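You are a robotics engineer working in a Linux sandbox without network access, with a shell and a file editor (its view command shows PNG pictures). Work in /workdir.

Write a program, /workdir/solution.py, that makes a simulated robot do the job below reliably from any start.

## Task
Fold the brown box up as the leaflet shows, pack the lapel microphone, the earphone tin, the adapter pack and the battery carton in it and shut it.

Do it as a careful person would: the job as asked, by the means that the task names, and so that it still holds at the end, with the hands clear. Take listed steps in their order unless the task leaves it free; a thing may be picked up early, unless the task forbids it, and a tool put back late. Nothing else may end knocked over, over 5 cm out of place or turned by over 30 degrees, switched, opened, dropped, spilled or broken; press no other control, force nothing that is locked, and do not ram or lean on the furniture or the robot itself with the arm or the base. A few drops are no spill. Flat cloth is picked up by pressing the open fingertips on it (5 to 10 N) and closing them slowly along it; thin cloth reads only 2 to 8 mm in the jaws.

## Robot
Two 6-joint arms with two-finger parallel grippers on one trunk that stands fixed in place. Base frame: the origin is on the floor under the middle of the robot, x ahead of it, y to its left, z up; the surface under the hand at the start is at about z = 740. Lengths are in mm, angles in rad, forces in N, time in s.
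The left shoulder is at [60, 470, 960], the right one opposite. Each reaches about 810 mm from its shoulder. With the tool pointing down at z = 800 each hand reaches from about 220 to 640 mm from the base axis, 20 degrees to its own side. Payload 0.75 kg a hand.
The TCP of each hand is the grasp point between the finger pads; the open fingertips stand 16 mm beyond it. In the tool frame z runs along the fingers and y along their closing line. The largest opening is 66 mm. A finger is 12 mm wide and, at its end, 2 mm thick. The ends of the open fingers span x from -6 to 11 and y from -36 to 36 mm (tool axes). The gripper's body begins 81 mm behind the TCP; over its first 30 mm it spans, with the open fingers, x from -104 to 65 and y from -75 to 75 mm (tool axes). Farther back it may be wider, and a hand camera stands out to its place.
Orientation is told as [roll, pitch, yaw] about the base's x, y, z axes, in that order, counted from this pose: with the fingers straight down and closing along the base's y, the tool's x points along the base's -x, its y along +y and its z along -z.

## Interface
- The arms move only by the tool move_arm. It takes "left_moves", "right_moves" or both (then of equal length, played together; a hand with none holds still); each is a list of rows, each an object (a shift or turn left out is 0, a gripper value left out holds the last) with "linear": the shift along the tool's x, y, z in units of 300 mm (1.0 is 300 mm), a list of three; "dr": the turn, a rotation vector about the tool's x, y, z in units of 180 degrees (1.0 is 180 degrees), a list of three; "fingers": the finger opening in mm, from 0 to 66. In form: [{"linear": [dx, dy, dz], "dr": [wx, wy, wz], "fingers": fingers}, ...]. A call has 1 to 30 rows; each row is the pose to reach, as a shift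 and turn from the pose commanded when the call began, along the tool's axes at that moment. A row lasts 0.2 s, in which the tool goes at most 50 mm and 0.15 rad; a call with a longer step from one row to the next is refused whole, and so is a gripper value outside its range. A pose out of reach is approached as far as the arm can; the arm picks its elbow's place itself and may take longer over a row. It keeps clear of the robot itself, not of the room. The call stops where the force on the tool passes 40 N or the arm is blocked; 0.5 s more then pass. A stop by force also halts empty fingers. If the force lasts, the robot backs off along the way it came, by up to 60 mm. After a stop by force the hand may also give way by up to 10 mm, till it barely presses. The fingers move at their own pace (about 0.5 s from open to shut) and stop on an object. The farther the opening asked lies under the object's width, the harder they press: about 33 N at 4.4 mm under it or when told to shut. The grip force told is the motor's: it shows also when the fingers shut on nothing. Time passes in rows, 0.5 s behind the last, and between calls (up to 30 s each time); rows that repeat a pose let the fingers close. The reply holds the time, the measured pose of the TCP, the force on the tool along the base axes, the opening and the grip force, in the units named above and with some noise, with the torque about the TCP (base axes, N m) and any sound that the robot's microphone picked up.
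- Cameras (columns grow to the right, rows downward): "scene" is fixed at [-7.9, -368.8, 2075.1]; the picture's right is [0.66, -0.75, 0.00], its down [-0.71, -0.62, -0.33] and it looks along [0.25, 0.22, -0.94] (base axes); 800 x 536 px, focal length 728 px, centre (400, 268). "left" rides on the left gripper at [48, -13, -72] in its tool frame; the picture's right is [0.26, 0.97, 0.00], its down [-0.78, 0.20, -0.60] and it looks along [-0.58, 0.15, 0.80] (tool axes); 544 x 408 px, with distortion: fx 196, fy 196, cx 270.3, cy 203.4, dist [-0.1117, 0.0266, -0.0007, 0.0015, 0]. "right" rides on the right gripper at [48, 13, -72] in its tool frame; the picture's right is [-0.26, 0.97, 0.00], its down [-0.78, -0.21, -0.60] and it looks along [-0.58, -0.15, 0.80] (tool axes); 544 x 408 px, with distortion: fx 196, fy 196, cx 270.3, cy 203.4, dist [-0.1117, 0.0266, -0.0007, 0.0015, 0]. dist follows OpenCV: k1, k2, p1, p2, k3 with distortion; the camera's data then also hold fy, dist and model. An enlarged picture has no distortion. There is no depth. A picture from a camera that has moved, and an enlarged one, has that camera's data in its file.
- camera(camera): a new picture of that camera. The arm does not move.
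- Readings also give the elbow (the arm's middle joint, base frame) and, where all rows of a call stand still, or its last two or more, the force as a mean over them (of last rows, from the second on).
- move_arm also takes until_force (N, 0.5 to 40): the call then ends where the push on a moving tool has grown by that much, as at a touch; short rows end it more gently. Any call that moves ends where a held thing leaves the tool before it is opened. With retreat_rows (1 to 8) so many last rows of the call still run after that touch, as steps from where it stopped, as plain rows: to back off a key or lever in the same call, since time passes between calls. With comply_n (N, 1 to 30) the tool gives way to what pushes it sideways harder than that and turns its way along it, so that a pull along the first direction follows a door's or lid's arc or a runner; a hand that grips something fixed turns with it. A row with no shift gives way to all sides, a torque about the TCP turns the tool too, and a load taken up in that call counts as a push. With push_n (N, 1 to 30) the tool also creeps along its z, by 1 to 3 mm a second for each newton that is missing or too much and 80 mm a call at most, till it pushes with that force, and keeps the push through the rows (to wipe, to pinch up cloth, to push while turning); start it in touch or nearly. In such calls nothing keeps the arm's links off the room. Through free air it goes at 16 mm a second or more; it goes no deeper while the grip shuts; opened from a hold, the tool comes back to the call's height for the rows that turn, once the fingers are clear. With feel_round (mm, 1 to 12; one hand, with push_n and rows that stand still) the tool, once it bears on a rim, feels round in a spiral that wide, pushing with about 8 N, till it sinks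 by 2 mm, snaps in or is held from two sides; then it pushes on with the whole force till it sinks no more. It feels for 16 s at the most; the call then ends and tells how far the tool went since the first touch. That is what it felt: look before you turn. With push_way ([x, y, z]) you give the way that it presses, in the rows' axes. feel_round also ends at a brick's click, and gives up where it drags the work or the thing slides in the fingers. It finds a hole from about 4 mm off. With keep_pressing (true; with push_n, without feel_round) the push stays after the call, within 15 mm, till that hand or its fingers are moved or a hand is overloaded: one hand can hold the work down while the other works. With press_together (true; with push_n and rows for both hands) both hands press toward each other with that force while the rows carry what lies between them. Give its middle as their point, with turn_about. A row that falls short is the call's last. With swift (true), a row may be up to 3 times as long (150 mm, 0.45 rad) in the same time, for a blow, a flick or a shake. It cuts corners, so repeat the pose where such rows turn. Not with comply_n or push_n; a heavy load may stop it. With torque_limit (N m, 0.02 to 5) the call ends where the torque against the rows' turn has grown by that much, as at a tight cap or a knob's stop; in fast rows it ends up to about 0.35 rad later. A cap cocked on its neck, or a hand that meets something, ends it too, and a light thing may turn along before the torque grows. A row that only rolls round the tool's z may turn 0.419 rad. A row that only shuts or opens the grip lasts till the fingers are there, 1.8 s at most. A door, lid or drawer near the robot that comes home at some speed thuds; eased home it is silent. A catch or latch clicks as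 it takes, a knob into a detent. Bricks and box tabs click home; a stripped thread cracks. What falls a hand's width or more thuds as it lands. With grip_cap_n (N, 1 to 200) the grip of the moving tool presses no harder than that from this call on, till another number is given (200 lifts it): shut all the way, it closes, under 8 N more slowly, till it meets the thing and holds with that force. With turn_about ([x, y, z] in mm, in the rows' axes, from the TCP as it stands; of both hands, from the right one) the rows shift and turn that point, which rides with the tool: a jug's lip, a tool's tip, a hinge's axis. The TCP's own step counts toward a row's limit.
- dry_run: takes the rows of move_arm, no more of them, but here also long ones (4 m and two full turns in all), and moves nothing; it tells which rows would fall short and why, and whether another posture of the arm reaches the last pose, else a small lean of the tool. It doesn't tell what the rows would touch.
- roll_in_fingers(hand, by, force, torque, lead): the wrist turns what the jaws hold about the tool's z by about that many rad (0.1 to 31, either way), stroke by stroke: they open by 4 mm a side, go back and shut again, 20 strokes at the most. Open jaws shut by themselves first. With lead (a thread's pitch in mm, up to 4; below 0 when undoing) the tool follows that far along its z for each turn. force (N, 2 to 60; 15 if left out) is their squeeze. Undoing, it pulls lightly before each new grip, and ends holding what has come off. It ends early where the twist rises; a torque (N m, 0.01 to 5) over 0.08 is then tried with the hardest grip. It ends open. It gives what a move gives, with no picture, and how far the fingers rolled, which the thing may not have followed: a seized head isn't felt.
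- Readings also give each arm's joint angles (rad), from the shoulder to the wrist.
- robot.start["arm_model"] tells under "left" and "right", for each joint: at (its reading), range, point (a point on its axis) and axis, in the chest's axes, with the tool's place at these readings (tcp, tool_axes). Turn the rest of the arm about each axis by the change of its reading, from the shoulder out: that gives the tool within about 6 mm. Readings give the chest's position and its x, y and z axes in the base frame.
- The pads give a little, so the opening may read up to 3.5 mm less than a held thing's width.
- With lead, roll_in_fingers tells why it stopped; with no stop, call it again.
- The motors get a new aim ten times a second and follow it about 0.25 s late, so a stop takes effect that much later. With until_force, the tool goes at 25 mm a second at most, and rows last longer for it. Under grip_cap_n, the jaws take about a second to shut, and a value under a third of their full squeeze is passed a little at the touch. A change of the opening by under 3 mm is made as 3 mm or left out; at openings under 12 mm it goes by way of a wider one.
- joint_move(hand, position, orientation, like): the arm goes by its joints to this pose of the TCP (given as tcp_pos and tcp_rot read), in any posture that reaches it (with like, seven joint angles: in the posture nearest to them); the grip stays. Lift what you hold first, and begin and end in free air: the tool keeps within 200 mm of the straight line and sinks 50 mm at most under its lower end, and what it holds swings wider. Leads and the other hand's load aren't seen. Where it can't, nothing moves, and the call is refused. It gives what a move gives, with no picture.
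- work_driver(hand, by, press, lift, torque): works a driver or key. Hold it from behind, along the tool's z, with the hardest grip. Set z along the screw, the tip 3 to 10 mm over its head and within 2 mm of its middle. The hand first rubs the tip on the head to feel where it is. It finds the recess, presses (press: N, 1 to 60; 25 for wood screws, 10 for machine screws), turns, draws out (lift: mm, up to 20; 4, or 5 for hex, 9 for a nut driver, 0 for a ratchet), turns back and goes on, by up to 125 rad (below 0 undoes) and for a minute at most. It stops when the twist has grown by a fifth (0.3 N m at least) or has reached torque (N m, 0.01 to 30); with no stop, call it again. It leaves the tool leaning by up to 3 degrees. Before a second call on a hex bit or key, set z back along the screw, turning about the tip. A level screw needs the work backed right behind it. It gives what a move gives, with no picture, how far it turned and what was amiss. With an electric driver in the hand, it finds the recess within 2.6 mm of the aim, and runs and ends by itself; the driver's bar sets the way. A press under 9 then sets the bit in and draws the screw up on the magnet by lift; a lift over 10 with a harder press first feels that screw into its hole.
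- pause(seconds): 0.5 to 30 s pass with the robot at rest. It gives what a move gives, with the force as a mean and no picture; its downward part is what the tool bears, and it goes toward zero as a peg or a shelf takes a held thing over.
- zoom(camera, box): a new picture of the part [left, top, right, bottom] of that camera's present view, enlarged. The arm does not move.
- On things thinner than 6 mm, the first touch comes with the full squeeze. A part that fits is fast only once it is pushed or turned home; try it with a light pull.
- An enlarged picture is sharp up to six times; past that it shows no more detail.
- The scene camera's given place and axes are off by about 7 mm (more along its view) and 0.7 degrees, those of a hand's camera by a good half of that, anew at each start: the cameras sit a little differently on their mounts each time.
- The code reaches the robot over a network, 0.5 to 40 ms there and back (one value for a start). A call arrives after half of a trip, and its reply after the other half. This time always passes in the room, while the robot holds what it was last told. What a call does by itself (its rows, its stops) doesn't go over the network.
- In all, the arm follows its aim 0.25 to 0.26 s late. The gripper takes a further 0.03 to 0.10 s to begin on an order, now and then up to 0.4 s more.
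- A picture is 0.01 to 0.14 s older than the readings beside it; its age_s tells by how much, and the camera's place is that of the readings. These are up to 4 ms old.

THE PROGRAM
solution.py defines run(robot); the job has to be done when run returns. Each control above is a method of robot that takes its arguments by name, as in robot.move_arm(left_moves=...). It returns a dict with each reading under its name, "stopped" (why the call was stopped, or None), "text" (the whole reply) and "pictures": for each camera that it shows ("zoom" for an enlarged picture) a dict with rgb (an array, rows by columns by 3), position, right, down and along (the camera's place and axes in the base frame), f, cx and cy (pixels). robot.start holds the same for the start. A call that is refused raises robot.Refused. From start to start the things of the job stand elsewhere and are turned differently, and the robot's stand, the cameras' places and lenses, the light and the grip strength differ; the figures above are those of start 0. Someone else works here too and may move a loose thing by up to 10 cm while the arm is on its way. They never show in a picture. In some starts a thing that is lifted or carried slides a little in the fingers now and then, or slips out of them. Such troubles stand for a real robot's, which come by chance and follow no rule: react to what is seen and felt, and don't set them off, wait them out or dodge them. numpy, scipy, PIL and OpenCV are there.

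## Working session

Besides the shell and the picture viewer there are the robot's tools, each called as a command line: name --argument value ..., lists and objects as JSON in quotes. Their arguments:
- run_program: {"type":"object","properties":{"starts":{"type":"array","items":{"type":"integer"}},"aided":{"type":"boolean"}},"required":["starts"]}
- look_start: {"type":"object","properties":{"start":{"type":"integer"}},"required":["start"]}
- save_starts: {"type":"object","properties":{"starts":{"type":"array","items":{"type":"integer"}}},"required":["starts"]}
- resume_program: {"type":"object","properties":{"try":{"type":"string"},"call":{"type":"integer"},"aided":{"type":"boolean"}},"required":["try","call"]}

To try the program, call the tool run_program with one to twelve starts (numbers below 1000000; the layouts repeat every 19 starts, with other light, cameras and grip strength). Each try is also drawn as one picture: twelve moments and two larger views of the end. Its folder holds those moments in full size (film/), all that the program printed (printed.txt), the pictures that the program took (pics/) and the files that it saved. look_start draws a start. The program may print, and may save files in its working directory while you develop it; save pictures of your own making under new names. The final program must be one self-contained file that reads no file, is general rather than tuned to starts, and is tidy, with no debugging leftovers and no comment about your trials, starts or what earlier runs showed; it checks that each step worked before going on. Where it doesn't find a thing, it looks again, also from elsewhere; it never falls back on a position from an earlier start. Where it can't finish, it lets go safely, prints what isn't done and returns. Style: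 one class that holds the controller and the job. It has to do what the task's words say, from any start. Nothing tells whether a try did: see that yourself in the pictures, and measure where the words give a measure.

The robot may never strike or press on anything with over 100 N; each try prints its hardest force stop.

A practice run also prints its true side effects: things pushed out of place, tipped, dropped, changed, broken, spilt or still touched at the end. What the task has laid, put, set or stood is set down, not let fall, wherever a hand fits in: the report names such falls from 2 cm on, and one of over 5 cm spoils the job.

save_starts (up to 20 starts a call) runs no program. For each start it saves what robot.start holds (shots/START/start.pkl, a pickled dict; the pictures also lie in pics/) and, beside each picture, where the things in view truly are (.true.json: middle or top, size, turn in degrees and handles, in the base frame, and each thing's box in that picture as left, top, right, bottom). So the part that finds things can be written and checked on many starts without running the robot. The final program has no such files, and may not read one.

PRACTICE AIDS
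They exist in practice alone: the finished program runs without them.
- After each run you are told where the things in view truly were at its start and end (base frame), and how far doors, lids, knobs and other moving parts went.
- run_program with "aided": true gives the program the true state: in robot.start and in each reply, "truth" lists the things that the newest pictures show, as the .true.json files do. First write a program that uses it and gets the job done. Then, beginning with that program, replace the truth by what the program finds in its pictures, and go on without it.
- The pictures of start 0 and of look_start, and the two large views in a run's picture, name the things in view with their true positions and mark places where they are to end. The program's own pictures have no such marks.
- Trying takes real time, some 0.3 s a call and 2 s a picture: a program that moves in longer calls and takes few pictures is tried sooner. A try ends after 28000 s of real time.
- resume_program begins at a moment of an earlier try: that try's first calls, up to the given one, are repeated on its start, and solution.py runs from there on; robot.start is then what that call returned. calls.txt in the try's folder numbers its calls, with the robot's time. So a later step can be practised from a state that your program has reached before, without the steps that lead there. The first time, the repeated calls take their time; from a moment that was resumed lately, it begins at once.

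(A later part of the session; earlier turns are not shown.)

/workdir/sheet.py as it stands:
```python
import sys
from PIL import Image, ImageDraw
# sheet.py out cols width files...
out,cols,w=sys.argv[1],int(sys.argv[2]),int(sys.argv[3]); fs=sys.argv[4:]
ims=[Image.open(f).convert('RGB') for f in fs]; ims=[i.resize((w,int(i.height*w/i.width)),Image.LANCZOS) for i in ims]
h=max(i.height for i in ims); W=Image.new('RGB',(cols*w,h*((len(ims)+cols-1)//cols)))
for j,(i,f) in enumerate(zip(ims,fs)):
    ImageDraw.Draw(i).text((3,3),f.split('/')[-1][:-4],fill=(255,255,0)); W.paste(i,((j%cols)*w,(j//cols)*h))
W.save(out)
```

```bash
cd /workdir && cat src/f_job.py; cat src/dev.py; cat e15.py
```

```text
    # -------- the steps

    def prise_front(self, squeeze):
        self.hold("left", -10, 48, 35, -82)
        held = self.prise("right", self.crease("wall top"), 52.8, squeeze + 2, upto=32, back=7, inward=0, clinch=24)
        self.angle["inner wall"] = 14.0 * held
        self.let_go("left")
        return held

    def prise_side(self, end, squeeze):
        panel = end + " side"
        self.hold("right", 0, -115, 35, 82)
        held = self.prise("left", self.crease(panel, 66 * ENDS[end]), width_of(panel), squeeze)
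        self.angle[panel] = 15.0 * held
        self.let_go("right")
        return held

    def fold_side(self, end):
        s = ENDS[end]
        self.hold("right", 0, -48, 35, 82, force=16)
        self.fold_over(end + " side", 66 * s, 157 + s, [(s, tilt, -s * skew) for tilt in (-24, -18, -12, -6, 0) for skew in (10, 20, 30, 40)])
        self.angle.update({f"{end} front ear": -38.0, f"{end} back ear": -38.0})
        self.let_go("right")

    def turn_ear_in(self, end, which):
        holder, s = ("left", 1) if which == "front" else ("right", -1)
        self.hold(holder, 0, 48 * s, 35, -82 * s)
        self.fold_ear(end, which)
        self.let_go(holder)

    def fold_front(self, move):
        self.hold("left", -10, 48, 35, -82, force=16)
        move()
        self.let_go("left")

    def prise_rim(self, panel, squeeze):
        along = {"near wing": -15, "far wing": 15, "flap": 0}[panel]
        self.hold("right", -20, -10, 32, 85, 180)
        held = self.prise("left", self.crease(panel, along), width_of(panel), squeeze, upto=38, back=15)
        self.angle[panel] = 15.0 * held
        self.let_go("right")
        return held

    def fold_rim(self, panel):
        spot, along, upto, skews = {"far wing": ((-15, 165), -22, 160, (-10, -20, -30, -40)),
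                                    "near wing": ((0, 160), -55, 160, (10, 20, 30, 40)),
                                    "flap": ((0, 160), 0, 100, (0, 10, -10, 20, -20))}[panel]
        self.hold("right", *spot, 35, 82, 180, force=18)
        ways = self.either_way("left", self.crease(panel, along), skews)
        self.fold_over(panel, along, upto, [(side, tilt, skew) for tilt in (-24, -18, -12) for side, skew in ways])
        self.let_go("right")

    def raise_lid(self):
        self.hold("right", -20, -10, 32, 85, 180, force=14)
        self.lift_lid(56)
        self.angle["back wall"] = 19.0
        self.let_go("right")

    def raise_back_wall(self):
        self.hold("right", -20, -10, 32, 85, 180, force=14)
        poses = self.push_lid(12)
        self.wait(4)
        self.glide(left=poses[:1:-1] + [shift([0, 60, 30]) @ poses[2]])
        self.angle["back wall"] = 37.0
        self.let_go("right")

    # -------- doing a step till it has worked

    def guarded(self, step):
        """Gives what a step gives or, if something upsets it, backs off and gives None."""
        try:
            return step()
        except Upset as why:
            print(f"Backing off: {why}")
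            self.back_off()
            return None

    def attempt(self, step, *outcomes):
        """One go at a step, with the box at its place, and a look at what came of it. Gives what the step gives."""
        if self.place is not None and self.astray(22, 6):
            self.bring_to(self.place)
        self.step_note(step)
        result = self.guarded(step)
        self.see(*outcomes)
        return result

    def until(self, done, step, what, *outcomes, tries=4):
        for _ in range(tries):
            if done():
                return
            self.attempt(step, *outcomes)
        if not done():
            raise GiveUp(f"{what} didn't work")

    def astray(self, mm, degrees):
        return np.greater(apart(self.box, self.place), (mm, np.radians(degrees))).any()

    def bring_to(self, place):
        """Slides the box to a place, aiming the turn beyond it by what the fingertips may slip."""
        self.place = place
        for weight, beyond in ((9, 0.25), (11, 0.4), (13, 0.6), (14, 0.8), (14, 1), (14, 1)):
            if self.astray(12, 3.5):
                self.step_note(self.slide)
                self.guarded(partial(self.slide, place @ pose(rz(-beyond * yaw_of(self.box)), 0), weight))
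                self.see()
        if self.astray(35, 10):
            raise GiveUp("the box won't slide to where both hands reach it")

    def prise_up(self, panel, prise):
        """Raises a flat panel a little, squeezing harder whenever its edge has slipped out of the jaws."""
        for squeeze in (14, 16, 18):
            if self.angle[panel] > 20 or self.attempt(partial(prise, squeeze)):
                return

    def fold_up(self, panel, least, fold, prise):
        """Folds a panel till it rests at an angle, prising it anew where the finger didn't get under it."""
        for _ in range(4):
            self.attempt(fold)
            if self.angle[panel] > least:
                return
            if self.angle[panel] < 25:
                prise()
        if self.angle[panel] < least - 6:
            raise GiveUp(f"the {panel} won't stay folded")

    def back_off(self):
        """Lets go of whatever the jaws have, lifts the hands, the holding one last, and parks them.
        A finger that is caught is drawn back along itself."""
        caught = []
        for hand in sorted(HANDS, key=lambda h: h == self.holder):
            if hand == self.holder:
                self.holder = None
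            opening = self.reply[hand + "_gripper_width"]
            for opening, back in ((min(opening + 12, 66) * (opening > 1), 0), (opening, 50), (66, 50), (0, 50)):
                try:
                    self.send({hand: [self.wanted[hand]] * 3}, {hand: opening}, {hand: [0, 0, 0]})
                    out = self.target(hand) @ shift([0, 0, -back])
                    self.glide(speed=60, **{hand: [out, self.within_reach(hand, shift([0, 0, max(TABLE + 130 - out[2, 3], 0)]) @ out)]})
                    self.park(hand)
                    self.grip(hand, 66)
                    break
                except Upset:
                    continue
            else:
                caught.append(hand)
        if caught:
            raise GiveUp(f"the {caught[0]} hand is caught")

    # -------- the job

    def middle_of_strip(self):
        """The x at which the hands have room for the box between the table's edge and the leaflet."""
        foot, slope = self.leaflet
        return max(min(430, foot + 160 * slope - 185), self.table_edge[0] + 80)

    def fold_tray(self):
        self.bring_to(shift([self.middle_of_strip(), 90, TABLE]))
        angle = self.angle
        prises = {end: partial(self.prise_up, end + " side", partial(self.prise_side, end)) for end in ENDS}
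        for prise in prises.values():
            prise()
        for end, prise in prises.items():
            self.fold_up(end + " side", 87, partial(self.fold_side, end), prise)
        for which in ("front", "back"):
            for end in ENDS:
                ear = f"{end} {which} ear"
                self.until(lambda: angle[ear] > 75, partial(self.turn_ear_in, end, which), "folding the " + ear)
        prise = partial(self.prise_up, "inner wall", self.prise_front)
        prise()
        self.fold_up("front wall", 40, partial(self.fold_front, self.raise_front_wall), prise)
        self.until(lambda: angle["front wall"] > 82 and "click" in self.sounds, partial(self.fold_front, self.roll_front_wall),
                   "locking the front wall", dict(zip(FRONT, (56, 55, 25))))
        angle.update(LOCKED)
        self.seen, self.locked = dict(angle), tuple(LOCKED)

    def fold_rims(self):
        x = self.middle_of_strip()
        self.bring_to(shift([x, -55 - max(x - 430, 0), TABLE]))
        prises = {panel: partial(self.prise_up, panel, partial(self.prise_rim, panel)) for panel in ("near wing", "far wing", "flap")}
        for prise in prises.values():
            prise()
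        for panel, least in (("far wing", 87), ("near wing", 87), ("flap", 48)):
            self.fold_up(panel, least, partial(self.fold_rim, panel), prises[panel])

    def fold_back_wall(self):
        self.bring_to(shift([max(self.middle_of_strip(), self.table_edge[0] + 105), -55, TABLE]))
        self.until(lambda: self.angle["back wall"] > 12, self.raise_lid, "lifting the lid")
        self.place = None
        self.until(lambda: self.angle["back wall"] > 30, self.raise_back_wall, "raising the back wall")

    def pack(self):
        def packed(name):
            self.find(name)
            return name in self.set_down and self.inside(name)

        for _ in range(2):
            for name in GOODS:
                self.until(partial(packed, name), partial(self.fetch, name), "packing the " + name, tries=5)

    def shut_lid(self):
        self.until(lambda: self.angle["lid"] > 85 and self.angle["back wall"] > 82, self.shut, "shutting the lid",
                   {"back wall": 50.0, "lid": 44.0, "flap": 68.0})

    def survey(self):
        if not any(self.guarded(lambda: self.find_blank() and self.calibrate()) for _ in range(3)):
            raise GiveUp("the flat blank can't be made out")
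        self.see()

    def job(self):
        """Does the stages in turn. If one can't be done, lets go and says what is left."""
        stages = [(self.survey, "finding the blank"), (self.fold_tray, "folding the sides, the ears and the front wall"),
                  (self.fold_rims, "folding the lid's wings and flap"), (self.fold_back_wall, "raising the back wall"),
                  (self.pack, "packing the goods"), (self.shut_lid, "shutting the lid")]
        try:
            while stages:
                stages[0][0]()
                stages.pop(0)
            print("The box is folded, packed and shut.")
        except Exception as why:
            self.fail_note()
            print(f"Stopped: {why}. Not done: {'; '.join(what for _, what in stages)}.")
            try:
                self.back_off()
            except (GiveUp, self.robot.Refused) as trouble:
                print(f"Couldn't get clear: {trouble}.")

import pickle, os
from PIL import Image
np.set_printoptions(precision=2, suppress=True, linewidth=220)
LOG=[]; OWNER=[]; KNOWN={}; SHOWN={}
class Counting:
    def __init__(s, robot, n=0): s._r=robot; s.n=n; s.start=robot.start; s.Refused=robot.Refused
    def __getattr__(s, name):
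        f=getattr(s._r,name)
        def call(**kw):
            s.n+=1; r=f(**kw); s.last=r; KNOWN.update(true_angles(r))
            for l in r.get('text','').split('\n'):
                if any(w in l.lower() for w in ('sound','click','thud','heard','crack')): print('SOUND',s.n,l,[k for k in r if 'sound' in k or 'hear' in k])
            if name=='move_arm' and OWNER: LOG.append((s.n,{h:OWNER[0].command[h].copy() for h in HANDS},{k:v for k,v in r.items() if k not in('text','pictures')}))
            return r
        return call
def save(b, tag, quiet=False):
    d={k:v for k,v in b.__dict__.items() if k!='robot'}; d['reply']={k:v for k,v in b.reply.items() if k!='pictures'}
    d['KNOWN']=dict(KNOWN); d.pop('note',None)
    pickle.dump((b.robot.n,d),open(f'state_{b.robot.n}.pkl','wb')); quiet or print('== saved',tag,'call',b.robot.n,'t',b.reply['t'])
def begin(robot, state=None):
    if state is None: OWNER.append(BoxPacker(Counting(robot))); return OWNER[0]
    n,d=pickle.load(open('/workdir/runs/'+state,'rb')); b=BoxPacker.__new__(BoxPacker); b.holder=b.frame=None; b.trim={h:np.zeros(3) for h in HANDS}; b.push={h:np.zeros(3) for h in HANDS}; b.angle={p:0.0 for p in PANELS if p!='floor'}; KNOWN.update(d.pop('KNOWN',{})); b.__dict__.update(d); b.robot=Counting(robot,n); OWNER.append(b); return b
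def angles(r):
    return {short(t['name']):t['now'] for t in r.get('truth',[]) if 'now' in t and abs(t['now'])>0.5}
def boxtruth(r):
    return [(t['centre'],t['yaw'],t['tilt']) for t in r.get('truth',[]) if t['name']=='brown box']
def show(b,h,tag=''):
    T=inv(b.box)@b.tip(h); W=inv(b.box)@b.target(h)
    print(tag,h[0],'tip',T[:3,3].round(1),'err',(T[:3,3]-W[:3,3]).round(1),'F',b.reply[h+'_wrist_force'],angles(b.robot.last),boxtruth(b.robot.last))
def hsnap(b,h,tag):
    pic,q=b.look(h); Image.fromarray(pic['rgb']).save(f's_{b.robot.n:03d}_{tag}.png'); print('  hsnap',b.robot.n,tag,angles(b.robot.last))

PIV={'left side':(-96.5,0),'left back ear':(-121.9,88.3),'back wall':(0,91.6),'left front ear':(-121.9,-88.3),'front wall':(0,-91.6),'left lid wing':(-92,227.3),'right lid wing':(92,227.3),'wall top':(0,-140.5),'lid':(0,140.5),'inner wall':(0,-147.4),'right side':(96.5,0),'right front ear':(121.9,-88.3),'right back ear':(121.9,88.3),'lid flap':(0,314)}
def true_box(r):
    T={t['name']:t for t in r['truth']}; A=[(0,0)]; Q=[T['brown box']['centre'][:2]]
    for k,v in PIV.items():
        t=T.get('brown box '+k)
        if t and abs(t['pivot'][2]-741.5)<1.6 and abs(np.hypot(*np.subtract(t['pivot'][:2],Q[0]))-np.hypot(*v))<2: A.append(v); Q.append(t['pivot'][:2])
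    A=np.array(A,float); Q=np.array(Q,float); a=A-A.mean(0); q=Q-Q.mean(0)
    th=np.arctan2((a[:,0]*q[:,1]-a[:,1]*q[:,0]).sum(),(a*q).sum()) if len(A)>2 else np.radians(T['brown box']['yaw'])
    return pose(rz(th),np.r_[Q.mean(0)-rz(th)[:2,:2]@A.mean(0),TABLE])

def short(n): return n[10:].replace('left','near').replace('right','far').replace('lid wing','wing').replace('lid flap','flap')
def live(b): return bool(getattr(b.robot,'last',{}).get('truth')) and any(t['name']=='brown box' for t in b.robot.last['truth'])
def true_angles(r): return {short(t['name']):t['now'] for t in r.get('truth',[]) if 'now' in t and t['name'].startswith('brown box')}
def note(b,h,tag,frame=None):
    if mocked(b): return
    B=b.C@true_box(b.robot.last) if live(b) and hasattr(b,'C') else b.box
    F=B if frame is None else B@inv(b.box)@frame; w=b.reply[h+'_gripper_width']; T=inv(F)@b.tip(h); e=(inv(F)@b.tip(h)-inv(F)@b.target(h))[:3,3]
    D=inv(b.box)@B; a={k:v for k,v in KNOWN.items() if abs(v-SHOWN.get(k,b.angle[k]))>0.9}; SHOWN.update(a); tilt=[t['tilt'] for t in b.robot.last.get('truth',[]) if t['name']=='brown box']
    tips=sorted([carry(T,[0,s*w/2,0]).round().astype(int).tolist() for s in ((1,-1) if w>4 else (0,))])
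    nprint(f"  [{b.robot.n}] {h[0]} {tag}",*tips,'e',e.round().astype(int),'w%.0f g%.0f'%(w,b.reply[h+'_grip_force']),a,'box',D[:2,3].round().astype(int),round(np.degrees(yaw_of(D)),1),*([f'tilt {tilt[0]}'] if tilt and tilt[0] else []),*[l for l in b.reply['text'].split('\n') if 'sound' in l.lower() or 'click' in l.lower()])
BoxPacker.sounds=''; BoxPacker.carrying=False; BoxPacker.note=note; BoxPacker.frame=None
import builtins, sys
if os.getcwd()!='/workdir':
    _out=open('out.txt','w')
    _notes=open('notes.txt','w')
    def nprint(*a,**k): builtins.print(*a,**k,file=_notes,flush=True)
    def print(*a,**k): builtins.print(*a,**k,file=_out,flush=True); nprint(*a,**k)
else: nprint=print
def stop_note(b):
    r=b.reply; why=r['stopped'] or [l for l in r['text'].split('\n') if 'reach' in l]
    if 'left the tool' in str(why): nprint('  slip',b.robot.n); return
    print('STOP',b.robot.n,str(why)[:170],*[(h,np.degrees(b.read_joints(h)).round().astype(int).tolist(),r[h+'_wrist_force'],carry(inv(b.box),b.tip(h)[:3,3]).round().tolist()) for h in HANDS])
BoxPacker.stop_note=stop_note

def mocked(b): return isinstance(b.robot._r,tuple(globals().get('MOCKS',())))
def step_note(b,step):
    f=getattr(step,'func',step); b.tag='_'.join([f.__name__]+[getattr(a,'__name__',str(a)).replace(' ','_') for a in getattr(step,'args',())])
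    save(b,'',quiet=True); print('STEP',b.tag,b.robot.n)
def see_note(b,pic,camera,guesses,wrong,box,angle):
    d=dict(pic=pic,camera=camera,before=b.box.copy(),guesses=guesses,box=box,angle=angle,joints={h:b.read_joints(h)+b.zero[h] for h in HANDS},lines=(b.table_edge,b.leaflet),locked=b.locked); err=''
    if 'truth' in b.robot.start:
        r=b.robot.last if live(b) else b.robot.camera(camera='scene')
        if live(b):
            B=true_box(r)
            if not hasattr(b,'C'): b.C=box@inv(B)
            D=inv(b.C@B)@box; d['true']=(b.C@B,dict(KNOWN))
            err={k:round(v) for k,v in KNOWN.items() if abs(v-angle[k])>4}
            if apart(D,np.eye(4))[0]>2.5: err['xy']=D[:2,3].round().tolist()
    n=f'{b.robot.n:03d}_{b.tag}'; pickle.dump(d,open(f'w_{n}.pkl','wb')); Image.fromarray(pic['rgb']).save(f's_{n}.png')
    print('SEE',b.robot.n,b.tag,box[:2,3].round(),round(np.degrees(yaw_of(box)),1),{k:round(float(v),1) for k,v in angle.items() if abs(v)>0.6},'|',f'misfit {wrong:.2f}' if wrong>0.015 else '',f'TRUE {err}' if err else '')
def check_note(b,pic,box):
    d,a=apart(box,b.box)
    if d>5 or a>0.04: print('  check',b.robot.n,round(d),round(np.degrees(a),1)); Image.fromarray(pic['rgb']).save(f's_{b.robot.n:03d}_check.png')
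def find_note(b,name,pic,camera,found):
    T=[t for t in b.robot.last.get('truth',[]) if t['name']==name]
    pickle.dump(dict(pic=pic,camera=camera,name=name,truth=T,C=getattr(b,'C',None),box=b.box),open(f'f_{b.robot.n:03d}.pkl','wb')); Image.fromarray(pic['rgb']).save(f's_{b.robot.n:03d}_find.png')
    print('  find',b.robot.n,name,'hand' if 'dist' in pic else 'scene',*([round(found[0],2),(inv(b.box)@found[1])[:2,3].round(),round(np.degrees(yaw_of(inv(b.box)@found[1])))] if found else [None]),*[('TRUE',carry(inv(b.box)@b.C,t['centre']).round().tolist(),t['tilt']) for t in T if t['tilt']>2 or not found or np.linalg.norm(carry(b.C,t['centre'])-found[1][:3,3])>5])
BoxPacker.tag='flat'
for f in (step_note,see_note,check_note,find_note): setattr(BoxPacker,f.__name__,f)
def fail_note(b):
    import traceback; print('FAILED',b.robot.n,traceback.format_exc()[-700:])
BoxPacker.fail_note=fail_note
def run(robot):
    begin(robot).job()
```

```bash
cd /workdir && ls; ls tmp | head -80; ls start0/pics; find . -iname "*leaf*" | head
```

```text
__pycache__
an1.py
an10.py
an11.py
an12.py
an13.py
an14.py
an15.py
an16.py
an17.py
an18.py
an2.py
an3.py
an4.py
an5.py
an6.py
an7.py
an8.py
an9.py
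e1.py
e10.py
e11.py
e12.py
e13.py
e14.py
e15.py
e16.py
e17.py
e18.py
e19.py
e2.py
e20.py
e21.py
e3.py
e4.py
e5.py
e6.py
e7.py
e8.py
e9.py
ed.py
final.py
last.sh
lib.py
lib0.py
mk.sh
mock.py
mockall.py
nb.sh
notes.sh
outs.sh
pics
rect.py
rs.sh
runs
rv.py
sheet.py
shots
solution.py
src
srch.py
start0
t1.py
tmp
vis0.py
vt0.py
vt1.py
vt2.py
vt3.py
vt4.py
vt5.py
vt6.py
vt7.py
vt8.py
R.pkl
a.png
b.png
e_resume.py
final_try.py
m1.txt
m2.txt
sheet0.png
sheet12.png
sheet18.png
sheet6.png
src_055
src_056
src_057
src_066
t.py
000_left.json
000_left.png
000_right.json
000_right.png
000_scene.json
000_scene.png
```

```bash
cd /workdir && ls runs/071_start158 | head -50; ls runs/071_start158/pics | head -20; ls runs | head -20; ls pics | head
```

```text
calls.txt
f_682.pkl
f_684.pkl
f_701.pkl
f_702.pkl
f_704.pkl
f_724.pkl
f_725.pkl
f_727.pkl
f_747.pkl
f_748.pkl
f_750.pkl
f_767.pkl
f_768.pkl
f_769.pkl
f_770.pkl
f_771.pkl
film
film.png
notes.txt
out.txt
pics
printed.txt
s_034_flat.png
s_063_slide.png
s_088_prise_side_near_14.png
s_115_prise_side_far_14.png
s_149_fold_side_near.png
s_183_fold_side_far.png
s_209_turn_ear_in_near_front.png
s_235_turn_ear_in_far_front.png
s_261_turn_ear_in_near_back.png
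s_285_turn_ear_in_far_back.png
s_313_prise_front_14.png
s_350_fold_front_raise_front_wall.png
s_389_fold_front_roll_front_wall.png
s_417_slide.png
s_435_slide.png
s_460_prise_rim_near_wing_14.png
s_484_prise_rim_far_wing_14.png
s_511_prise_rim_far_wing_16.png
s_538_prise_rim_flap_14.png
s_573_fold_rim_far_wing.png
s_606_fold_rim_near_wing.png
s_638_fold_rim_flap.png
s_664_raise_lid.png
s_681_raise_back_wall.png
s_682_find.png
s_684_find.png
s_700_fetch_earphone_tin.png
000_left.json
000_left.png
000_right.json
000_right.png
000_scene.json
000_scene.png
002_scene.json
002_scene.png
003_zoom.json
003_zoom.png
005_left.json
005_left.png
008_left.json
008_left.png
012_left.json
012_left.png
014_left.json
014_left.png
017_left.json
017_left.png
002_start3
003_start3
004_start1
004_start3
005_start14
006_start14
007_start14
008_start14
009_start14
010_start14
011_start14
012_start14
013_start14
014_start14
015_start14
016_start14
017_start14
018_start14
019_start1
019_start14
```

View /workdir/start0/pics/000_scene.png

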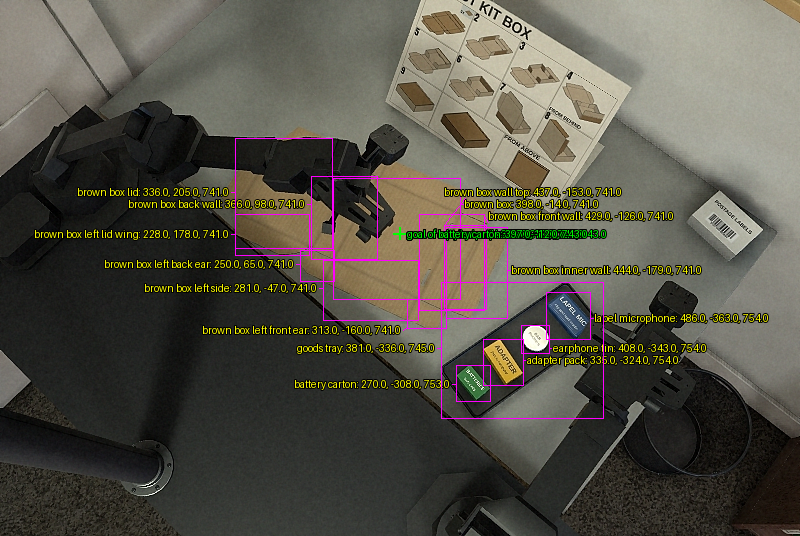

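```bash
cd /workdir && ls runs/002_start3 runs/002_start3/pics runs/003_start3/pics runs/004_start1/pics | head -80; ls -d runs/001* 2>/dev/null; ls pics
```

```text
runs/002_start3:
calls.txt
film
film.png
pics
printed.txt
solution.py

runs/002_start3/pics:
000_left.json
000_left.png
000_right.json
000_right.png
000_scene.json
000_scene.png
001_zoom.json
001_zoom.png
002_zoom.json
002_zoom.png
003_zoom.json
003_zoom.png
004_zoom.json
004_zoom.png
005_zoom.json
005_zoom.png
007_scene.json
007_scene.png
008_zoom.json
008_zoom.png
009_zoom.json
009_zoom.png
010_zoom.json
010_zoom.png

runs/003_start3/pics:
000_left.json
000_left.png
000_right.json
000_right.png
000_scene.json
000_scene.png
002_zoom.json
002_zoom.png
003_left.json
003_left.png
006_zoom.json
006_zoom.png
007_left.json
007_left.png
009_zoom.json
009_zoom.png
010_left.json
010_left.png
012_zoom.json
012_zoom.png
013_left.json
013_left.png

runs/004_start1/pics:
000_left.json
000_left.png
000_right.json
000_right.png
000_scene.json
000_scene.png
002_scene.json
002_scene.png
003_zoom.json
003_zoom.png
005_left.json
005_left.png
007_left.json
007_left.png
010_left.json
010_left.png
012_left.json
012_left.png
014_left.json
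014_left.png
017_left.json
```

```bash
cd /workdir && python3 sheet.py tmp/a.png 3 620 runs/002_start3/pics/00[1-5]_zoom.png runs/002_start3/pics/008_zoom.png
```

```text
(no output)
```

View /workdir/tmp/a.png

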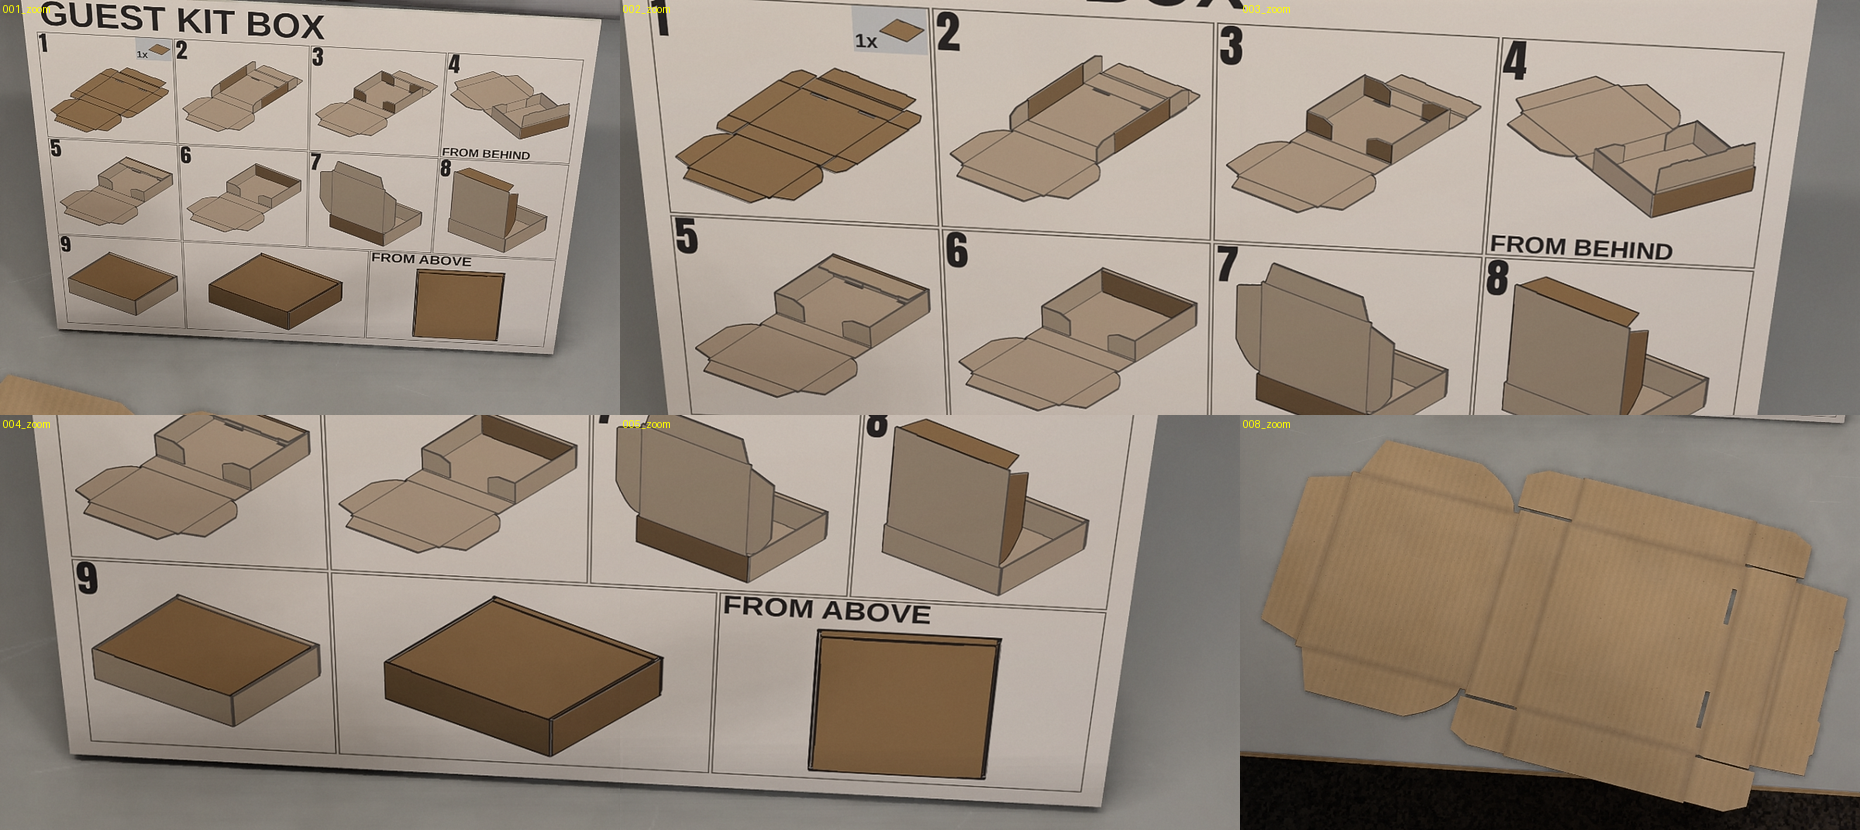

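run_program --starts '[1000,1001]' --aided false

```text
start 1000: the program ran to its end; ended at 1600 s after 926 calls; force stops 1, the hardest at 42 N; side effects: none; picture: runs/072_start1000/film.png
truly, at the start (base frame, mm): brown box middle [471.0, 11.0, 741.0], turned 7.0 degrees; lapel microphone middle [641.0, -275.0, 754.0], turned -93.0 degrees; brown box inside top [471.0, 12.0, 743.0], turned 7.0 degrees; earphone tin middle [560.0, -267.0, 754.0], turned -96.0 degrees; adapter pack middle [486.0, -259.0, 754.0], turned -99.0 degrees; battery carton middle [419.0, -253.0, 753.0], turned -92.0 degrees; brown box left side middle [351.0, -3.0, 741.0], turned to -0.0 degrees (shut 90.0, open 0.0); brown box left back ear middle [337.0, 112.0, 741.0], turned to 0.0 degrees (shut 90.0, open 0.0); brown box left front ear middle [364.0, -120.0, 741.0], turned to -0.0 degrees (shut 90.0, open 0.0); brown box back wall middle [458.0, 126.0, 741.0], turned to -0.0 degrees (shut 90.0, open 0.0); brown box left lid wing middle [334.0, 227.0, 741.0], turned to 0.0 degrees (shut 90.0, open 0.0); brown box inner wall middle [491.0, -160.0, 741.0], turned to 0.0 degrees (shut 90.0, open 0.0); brown box wall top middle [488.0, -132.0, 741.0], turned to -0.0 degrees (shut 90.0, open 0.0); brown box front wall middle [484.0, -105.0, 741.0], turned to -0.0 degrees (shut 90.0, open 0.0); goods tray middle [533.0, -264.0, 745.0], turned -96.0 degrees; brown box lid middle [445.0, 236.0, 741.0], turned to -0.0 degrees (shut 90.0, open 0.0)
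truly, at the end (base frame, mm): brown box middle [445.0, -59.0, 741.0], turned -2.0 degrees; lapel microphone middle [480.0, -86.0, 753.0], turned -92.0 degrees; brown box inside top [445.0, -57.0, 743.0], turned -2.0 degrees; goods tray middle [533.0, -264.0, 745.0], turned -96.0 degrees
truly, parts that move: brown box left side turns from 90 (shut) to 0 (open) degrees: -0 at the start, -0 to 154.9 on the way, 89.8 at the end; brown box left back ear turns from 90 (shut) to 0 (open) degrees: 0 at the start, -59.8 to 146.4 on the way, 89.4 at the end; brown box left front ear turns from 90 (shut) to 0 (open) degrees: -0 at the start, -59.9 to 145.2 on the way, 89.6 at the end; brown box back wall turns from 90 (shut) to 0 (open) degrees: -0 at the start, -0.1 to 90.5 on the way, 87.6 at the end; brown box left lid wing turns from 90 (shut) to 0 (open) degrees: 0 at the start, 0 to 156.5 on the way, 89.1 at the end; brown box inner wall turns from 90 (shut) to 0 (open) degrees: 0 at the start, -0.2 to 109.6 on the way, 99 at the end; brown box wall top turns from 90 (shut) to 0 (open) degrees: -0 at the start, -0.1 to 97.5 on the way, 80.1 at the end; brown box front wall turns from 90 (shut) to 0 (open) degrees: -0 at the start, -0.3 to 90.6 on the way, 89.5 at the end
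Backing off: stopped in row 1 (right hand): the force on the tool passed its limit at 42 N (the readings are from after the stop); the commanded pose is now the measured one
The box is folded, packed and shut.

start 1001: the program ran to its end; ended at 1507 s after 888 calls; force stops 0; side effects: none; picture: runs/072_start1001/film.png
truly, at the start (base frame, mm): brown box middle [376.0, 34.0, 741.0], turned -8.0 degrees; lapel microphone middle [494.0, -279.0, 754.0], turned -89.0 degrees; brown box inside top [376.0, 35.0, 743.0], turned -8.0 degrees; earphone tin middle [413.0, -276.0, 754.0], turned -92.0 degrees; adapter pack middle [339.0, -274.0, 754.0], turned -95.0 degrees; battery carton middle [272.0, -271.0, 753.0], turned -88.0 degrees; brown box left side middle [256.0, 51.0, 741.0], turned to 0.0 degrees (shut 90.0, open 0.0); brown box back wall middle [392.0, 149.0, 741.0], turned to -0.0 degrees (shut 90.0, open 0.0); brown box front wall middle [359.0, -81.0, 741.0], turned to -0.0 degrees (shut 90.0, open 0.0); brown box left back ear middle [272.0, 166.0, 741.0], turned to 0.0 degrees (shut 90.0, open 0.0); brown box right side middle [495.0, 17.0, 741.0], turned to 0.0 degrees (shut 90.0, open 0.0); brown box wall top middle [355.0, -109.0, 741.0], turned to -0.0 degrees (shut 90.0, open 0.0); brown box left front ear middle [239.0, -65.0, 741.0], turned to -0.0 degrees (shut 90.0, open 0.0); brown box inner wall middle [351.0, -136.0, 741.0], turned to 0.0 degrees (shut 90.0, open 0.0); brown box right back ear middle [512.0, 131.0, 741.0], turned to 0.0 degrees (shut 90.0, open 0.0); brown box right front ear middle [479.0, -100.0, 741.0], turned to -0.0 degrees (shut 90.0, open 0.0)
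truly, at the end (base frame, mm): brown box middle [425.0, -61.0, 741.0], turned 2.0 degrees; brown box inside top [425.0, -59.0, 743.0], turned 2.0 degrees; goods tray middle [387.0, -275.0, 745.0], turned -92.0 degrees; brown box wall top middle [429.0, -150.0, 791.0], turned to 81.8 degrees (shut 90.0, open 0.0)
truly, parts that move: brown box left side turns from 90 (shut) to 0 (open) degrees: 0 at the start, 0 to 158.8 on the way, 89.8 at the end; brown box back wall turns from 90 (shut) to 0 (open) degrees: -0 at the start, -0.1 to 90.5 on the way, 87.5 at the end; brown box front wall turns from 90 (shut) to 0 (open) degrees: -0 at the start, -0.3 to 90.6 on the way, 89.5 at the end; brown box left back ear turns from 90 (shut) to 0 (open) degrees: 0 at the start, -71.6 to 146.9 on the way, 89.4 at the end; brown box right side turns from 90 (shut) to 0 (open) degrees: 0 at the start, 0 to 157.7 on the way, 89.8 at the end; brown box wall top turns from 90 (shut) to 0 (open) degrees: -0 at the start, -0.4 to 97.6 on the way, 81.8 at the end; brown box left front ear turns from 90 (shut) to 0 (open) degrees: -0 at the start, -71.6 to 144.9 on the way, 89.6 at the end; brown box inner wall turns from 90 (shut) to 0 (open) degrees: 0 at the start, -0.1 to 100 on the way, 97.3 at the end
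The box is folded, packed and shut.
```

```bash
cd /workdir && cp solution.py tmp/final_072.py && cp -r src tmp/src_072 && grep -E "^SEE" runs/071_start158/out.txt | tail -14 | cut -c1-420; sed -n '/STEP raise_lid/,/STEP fetch/p' runs/071_start158/notes.txt | cut -c1-220; cat rs.sh mk.sh ed.py; cat e21.py e20.py
```

```text
SEE 460 prise_rim_near_wing_14 [429. -54.] -0.4 {'front wall': 89.5, 'wall top': 80.0, 'inner wall': 99.0, 'near side': 90.0, 'near front ear': 89.5, 'near back ear': 84.7, 'near wing': 16.5, 'far side': 90.0, 'far front ear': 89.5, 'far back ear': 88.0} |  
SEE 484 prise_rim_far_wing_14 [430. -54.] 1.7 {'front wall': 89.5, 'wall top': 80.0, 'inner wall': 99.0, 'near side': 90.0, 'near front ear': 89.5, 'near back ear': 85.1, 'near wing': 16.0, 'far side': 90.0, 'far front ear': 89.5, 'far back ear': 88.0} |  TRUE {'far wing': 11}
SEE 511 prise_rim_far_wing_16 [430. -54.] 4.4 {'front wall': 89.5, 'wall top': 80.0, 'inner wall': 99.0, 'near side': 90.0, 'near front ear': 89.5, 'near back ear': 84.7, 'near wing': 17.6, 'far side': 90.0, 'far front ear': 89.5, 'far back ear': 87.6, 'far wing': 16.0} |  
SEE 538 prise_rim_flap_14 [431. -53.] 4.4 {'front wall': 89.5, 'wall top': 80.0, 'inner wall': 99.0, 'flap': 4.4, 'near side': 90.0, 'near front ear': 89.5, 'near back ear': 85.3, 'near wing': 17.6, 'far side': 90.0, 'far front ear': 89.5, 'far back ear': 88.6, 'far wing': 15.0} |  TRUE {'flap': 14}
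SEE 573 fold_rim_far_wing [432. -52.] 5.2 {'front wall': 89.5, 'wall top': 80.0, 'inner wall': 99.0, 'flap': 32.6, 'near side': 90.0, 'near front ear': 89.5, 'near back ear': 84.9, 'near wing': 20.4, 'far side': 90.0, 'far front ear': 89.5, 'far back ear': 88.6, 'far wing': 97.4} |  TRUE {'flap': 14}
SEE 606 fold_rim_near_wing [429. -54.] 2.3 {'front wall': 89.5, 'wall top': 80.0, 'inner wall': 99.0, 'flap': 35.2, 'near side': 90.0, 'near front ear': 89.5, 'near back ear': 85.9, 'near wing': 89.2, 'far side': 90.0, 'far front ear': 89.5, 'far back ear': 89.0, 'far wing': 98.4} |  TRUE {'flap': 14}
SEE 638 fold_rim_flap [430. -52.] 2.0 {'front wall': 89.5, 'wall top': 80.0, 'inner wall': 99.0, 'flap': 62.4, 'near side': 90.0, 'near front ear': 89.5, 'near back ear': 86.7, 'near wing': 89.0, 'far side': 90.0, 'far front ear': 89.5, 'far back ear': 89.0, 'far wing': 98.6} |  
SEE 664 raise_lid [430. -53.] 2.0 {'front wall': 89.5, 'wall top': 80.0, 'inner wall': 99.0, 'back wall': 15.5, 'flap': 61.2, 'near side': 90.0, 'near front ear': 89.5, 'near back ear': 86.5, 'near wing': 89.0, 'far side': 90.0, 'far front ear': 89.5, 'far back ear': 88.6, 'far wing': 98.2} |  
SEE 681 raise_back_wall [430. -53.] 2.0 {'front wall': 89.5, 'wall top': 80.0, 'inner wall': 99.0, 'back wall': 37.6, 'flap': 60.8, 'near side': 90.0, 'near front ear': 89.5, 'near back ear': 85.9, 'near wing': 88.0, 'far side': 90.0, 'far front ear': 89.5, 'far back ear': 89.0, 'far wing': 98.8} |  
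SEE 700 fetch_earphone_tin [430. -53.] 2.0 {'front wall': 89.5, 'wall top': 80.0, 'inner wall': 99.0, 'back wall': 37.8, 'flap': 60.4, 'near side': 90.0, 'near front ear': 89.5, 'near back ear': 85.9, 'near wing': 88.0, 'far side': 90.0, 'far front ear': 89.5, 'far back ear': 89.0, 'far wing': 99.2} |  
SEE 723 fetch_battery_carton [430. -53.] 2.0 {'front wall': 89.5, 'wall top': 80.0, 'inner wall': 99.0, 'back wall': 37.8, 'flap': 60.4, 'near side': 90.0, 'near front ear': 89.5, 'near back ear': 85.5, 'near wing': 88.0, 'far side': 90.0, 'far front ear': 89.5, 'far back ear': 89.0, 'far wing': 99.2} |  
SEE 746 fetch_lapel_microphone [430. -53.] 2.0 {'front wall': 89.5, 'wall top': 80.0, 'inner wall': 99.0, 'back wall': 37.8, 'flap': 60.4, 'near side': 90.0, 'near front ear': 89.5, 'near back ear': 85.5, 'near wing': 88.0, 'far side': 90.0, 'far front ear': 89.5, 'far back ear': 89.0, 'far wing': 99.2} |  
SEE 766 fetch_adapter_pack [430. -53.] 2.0 {'front wall': 89.5, 'wall top': 80.0, 'inner wall': 99.0, 'back wall': 37.8, 'flap': 60.4, 'near side': 90.0, 'near front ear': 89.5, 'near back ear': 85.5, 'near wing': 88.0, 'far side': 90.0, 'far front ear': 89.5, 'far back ear': 89.0, 'far wing': 99.2} |  
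SEE 826 shut [428. -55.] 2.0 {'front wall': 89.5, 'wall top': 80.0, 'inner wall': 99.0, 'back wall': 87.9, 'lid': 96.5, 'flap': 87.0, 'near side': 90.0, 'near front ear': 89.5, 'near back ear': 85.5, 'near wing': 88.0, 'far side': 90.0, 'far front ear': 89.5, 'far back ear': 89.0, 'far wing': 99.2} |  
STEP raise_lid 638
  easiest right (32, np.int64(85)) 15.3
  easiest left (0, 0, 90) 22.4
  [647] l pinched [-93, 247, 23] e [ 0  1 -3] w2 g14 {} box [ 0 -1] -0.1
  [648] l up [-93, 242, 44] e [ 0  1 -2] w2 g12 {'lid': 2.1} box [ 0 -1] -0.2
  [649] l up [-93, 235, 62] e [ 0  2 -5] w2 g13 {'lid': 3.5} box [ 0 -1] -0.2
  [650] l up [-93, 225, 82] e [ 0  1 -4] w2 g13 {'near wing': 89.1, 'lid': 4.5} box [ 0 -1] -0.2
  [651] l up [-93, 213, 98] e [ 0  3 -5] w2 g13 {'lid': 5.9} box [ 0 -1] -0.2
  [652] l up [-92, 197, 114] e [ 1  2 -4] w2 g13 {'near wing': 90.0, 'lid': 6.9} box [ 0 -1] -0.2
  [653] l up [-92, 181, 126] e [ 1  3 -5] w2 g13 {} box [ 0 -1] -0.2
  [654] l up [-92, 163, 137] e [ 1  5 -5] w2 g13 {} box [ 0 -1] -0.2
  [657] l open [-108, 222, 86] [-78, 222, 86] e [ 0 -1  0] w30 g0 {'lid': -1.2} box [ 0 -1] -0.2
SEE 664 raise_lid [430. -53.] 2.0 {'front wall': 89.5, 'wall top': 80.0, 'inner wall': 99.0, 'back wall': 15.5, 'flap': 61.2, 'near side': 90.0, 'near front ear': 89.5, 'near back ear': 86.5, 'near wing': 89.0, 'far side
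STEP raise_back_wall 664
  easiest right (32, np.int64(85)) 15.4
SEE 681 raise_back_wall [430. -53.] 2.0 {'front wall': 89.5, 'wall top': 80.0, 'inner wall': 99.0, 'back wall': 37.6, 'flap': 60.8, 'near side': 90.0, 'near front ear': 89.5, 'near back ear': 85.9, 'near wing': 88.0, 'fa
  find 682 earphone tin scene 0.12 [  33. -222.] 88
STEP fetch_earphone_tin 682
#!/bin/bash
# rs.sh eN.py RUN CALL : build for a resume
cd /workdir; d=$(basename $(ls -d runs/$2* | head -1)); (echo "STATE='$d/state_$3.pkl'"; cat $1) > tmp/e_resume.py; ./mk.sh tmp/e_resume.py; echo $d
#!/bin/bash
cd /workdir; cat src/[a-c]_*.py $(ls src/[d-g]_*.py 2>/dev/null) src/dev.py $1 > solution.py; cat src/[a-c]_*.py $(ls src/[d-g]_*.py 2>/dev/null) src/dev.py > lib.py; python3 -m py_compile solution.py
def sub(f,a,b):
    f='/workdir/src/'+f; s=open(f).read(); assert s.count(a)==1,(f,a,s.count(a)); open(f,'w').write(s.replace(a,b))
def between(f,a,b,new):
    f='/workdir/src/'+f; s=open(f).read(); assert s.count(a)==1,(f,a,s.count(a)); i=s.index(a); j=s.index(b,i+1) if b else len(s); open(f,'w').write(s[:i]+new+s[j:])
def slide2(self, goal, weight):
        motion, tips = goal @ inv(self.box), {}
        for hand, x, y, heading, roll in [("left", 0, 250, -120, 0), ("right", -30, -10, 75, 180)]:
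            def plan(lean):
                return [shift([0, 0, z]) @ M @ self.on_card(x, y, lean, heading, roll) for M in (np.eye(4), motion) for z in (0, 110)]

            tips[hand] = plan(self.easiest(hand, plan, range(12, 40, 3)))[0]
        self.press(weight, **tips)
        tips = {h: shift((self.tip(h) - T)[:3, 3] * [1, 1, 0]) @ T for h, T in tips.items()}
        ways = {h: (motion @ T - T)[:3, 3] for h, T in tips.items()}
        self.lean_on(**{h: weight * (0.6 * way / (np.linalg.norm(way) + 2) - [0, 0, 1]) for h, way in ways.items()})
        steps = int(max(map(np.linalg.norm, ways.values())) / 12) + 1
        for f in np.minimum(np.arange(1, steps + 4) / steps, 1):
            self.glide(speed=40, **{h: blend(self.box, goal, f) @ inv(self.box) @ T for h, T in tips.items()})
            self.note("left", f"slid {self.push['left'].round()} {self.reply['left_wrist_force']}"), self.note("right", f"slid {self.push['right'].round()} {self.reply['right_wrist_force']}")
            if max(np.linalg.norm((self.tip(h) - self.target(h))[:2, 3]) for h in HANDS) > 3:
                self.lean_on(**{h: [*self.firmer(h, weight + 8, [1, 1, 0])[:2], -weight] for h in HANDS})
        self.box = goal
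        self.let_go(*HANDS)
def run(robot):
    b=begin(robot,STATE)
    for f in (BoxPacker.slide,slide2):
      for yaw,dy in ((-1.5,0),(9,0),(-1.5,0),(9,0),(-1.5,0),(0,-140),(7,0)):
        print('heading',f.__name__,'goal',yaw,dy)
        try: f(b,b.place@pose(rz(np.radians(yaw)),[0,dy,0]),7)
        except Upset as e: b.back_off()
        b.see()
def run(robot):
    b=begin(robot,STATE)
    for w,yaw in ((10,0),(10,8),(14,0),(6,8),(6,0)):
        print('weight',w,'goal',yaw); b.slide(b.place@pose(rz(np.radians(yaw)),0),w); b.see()
```

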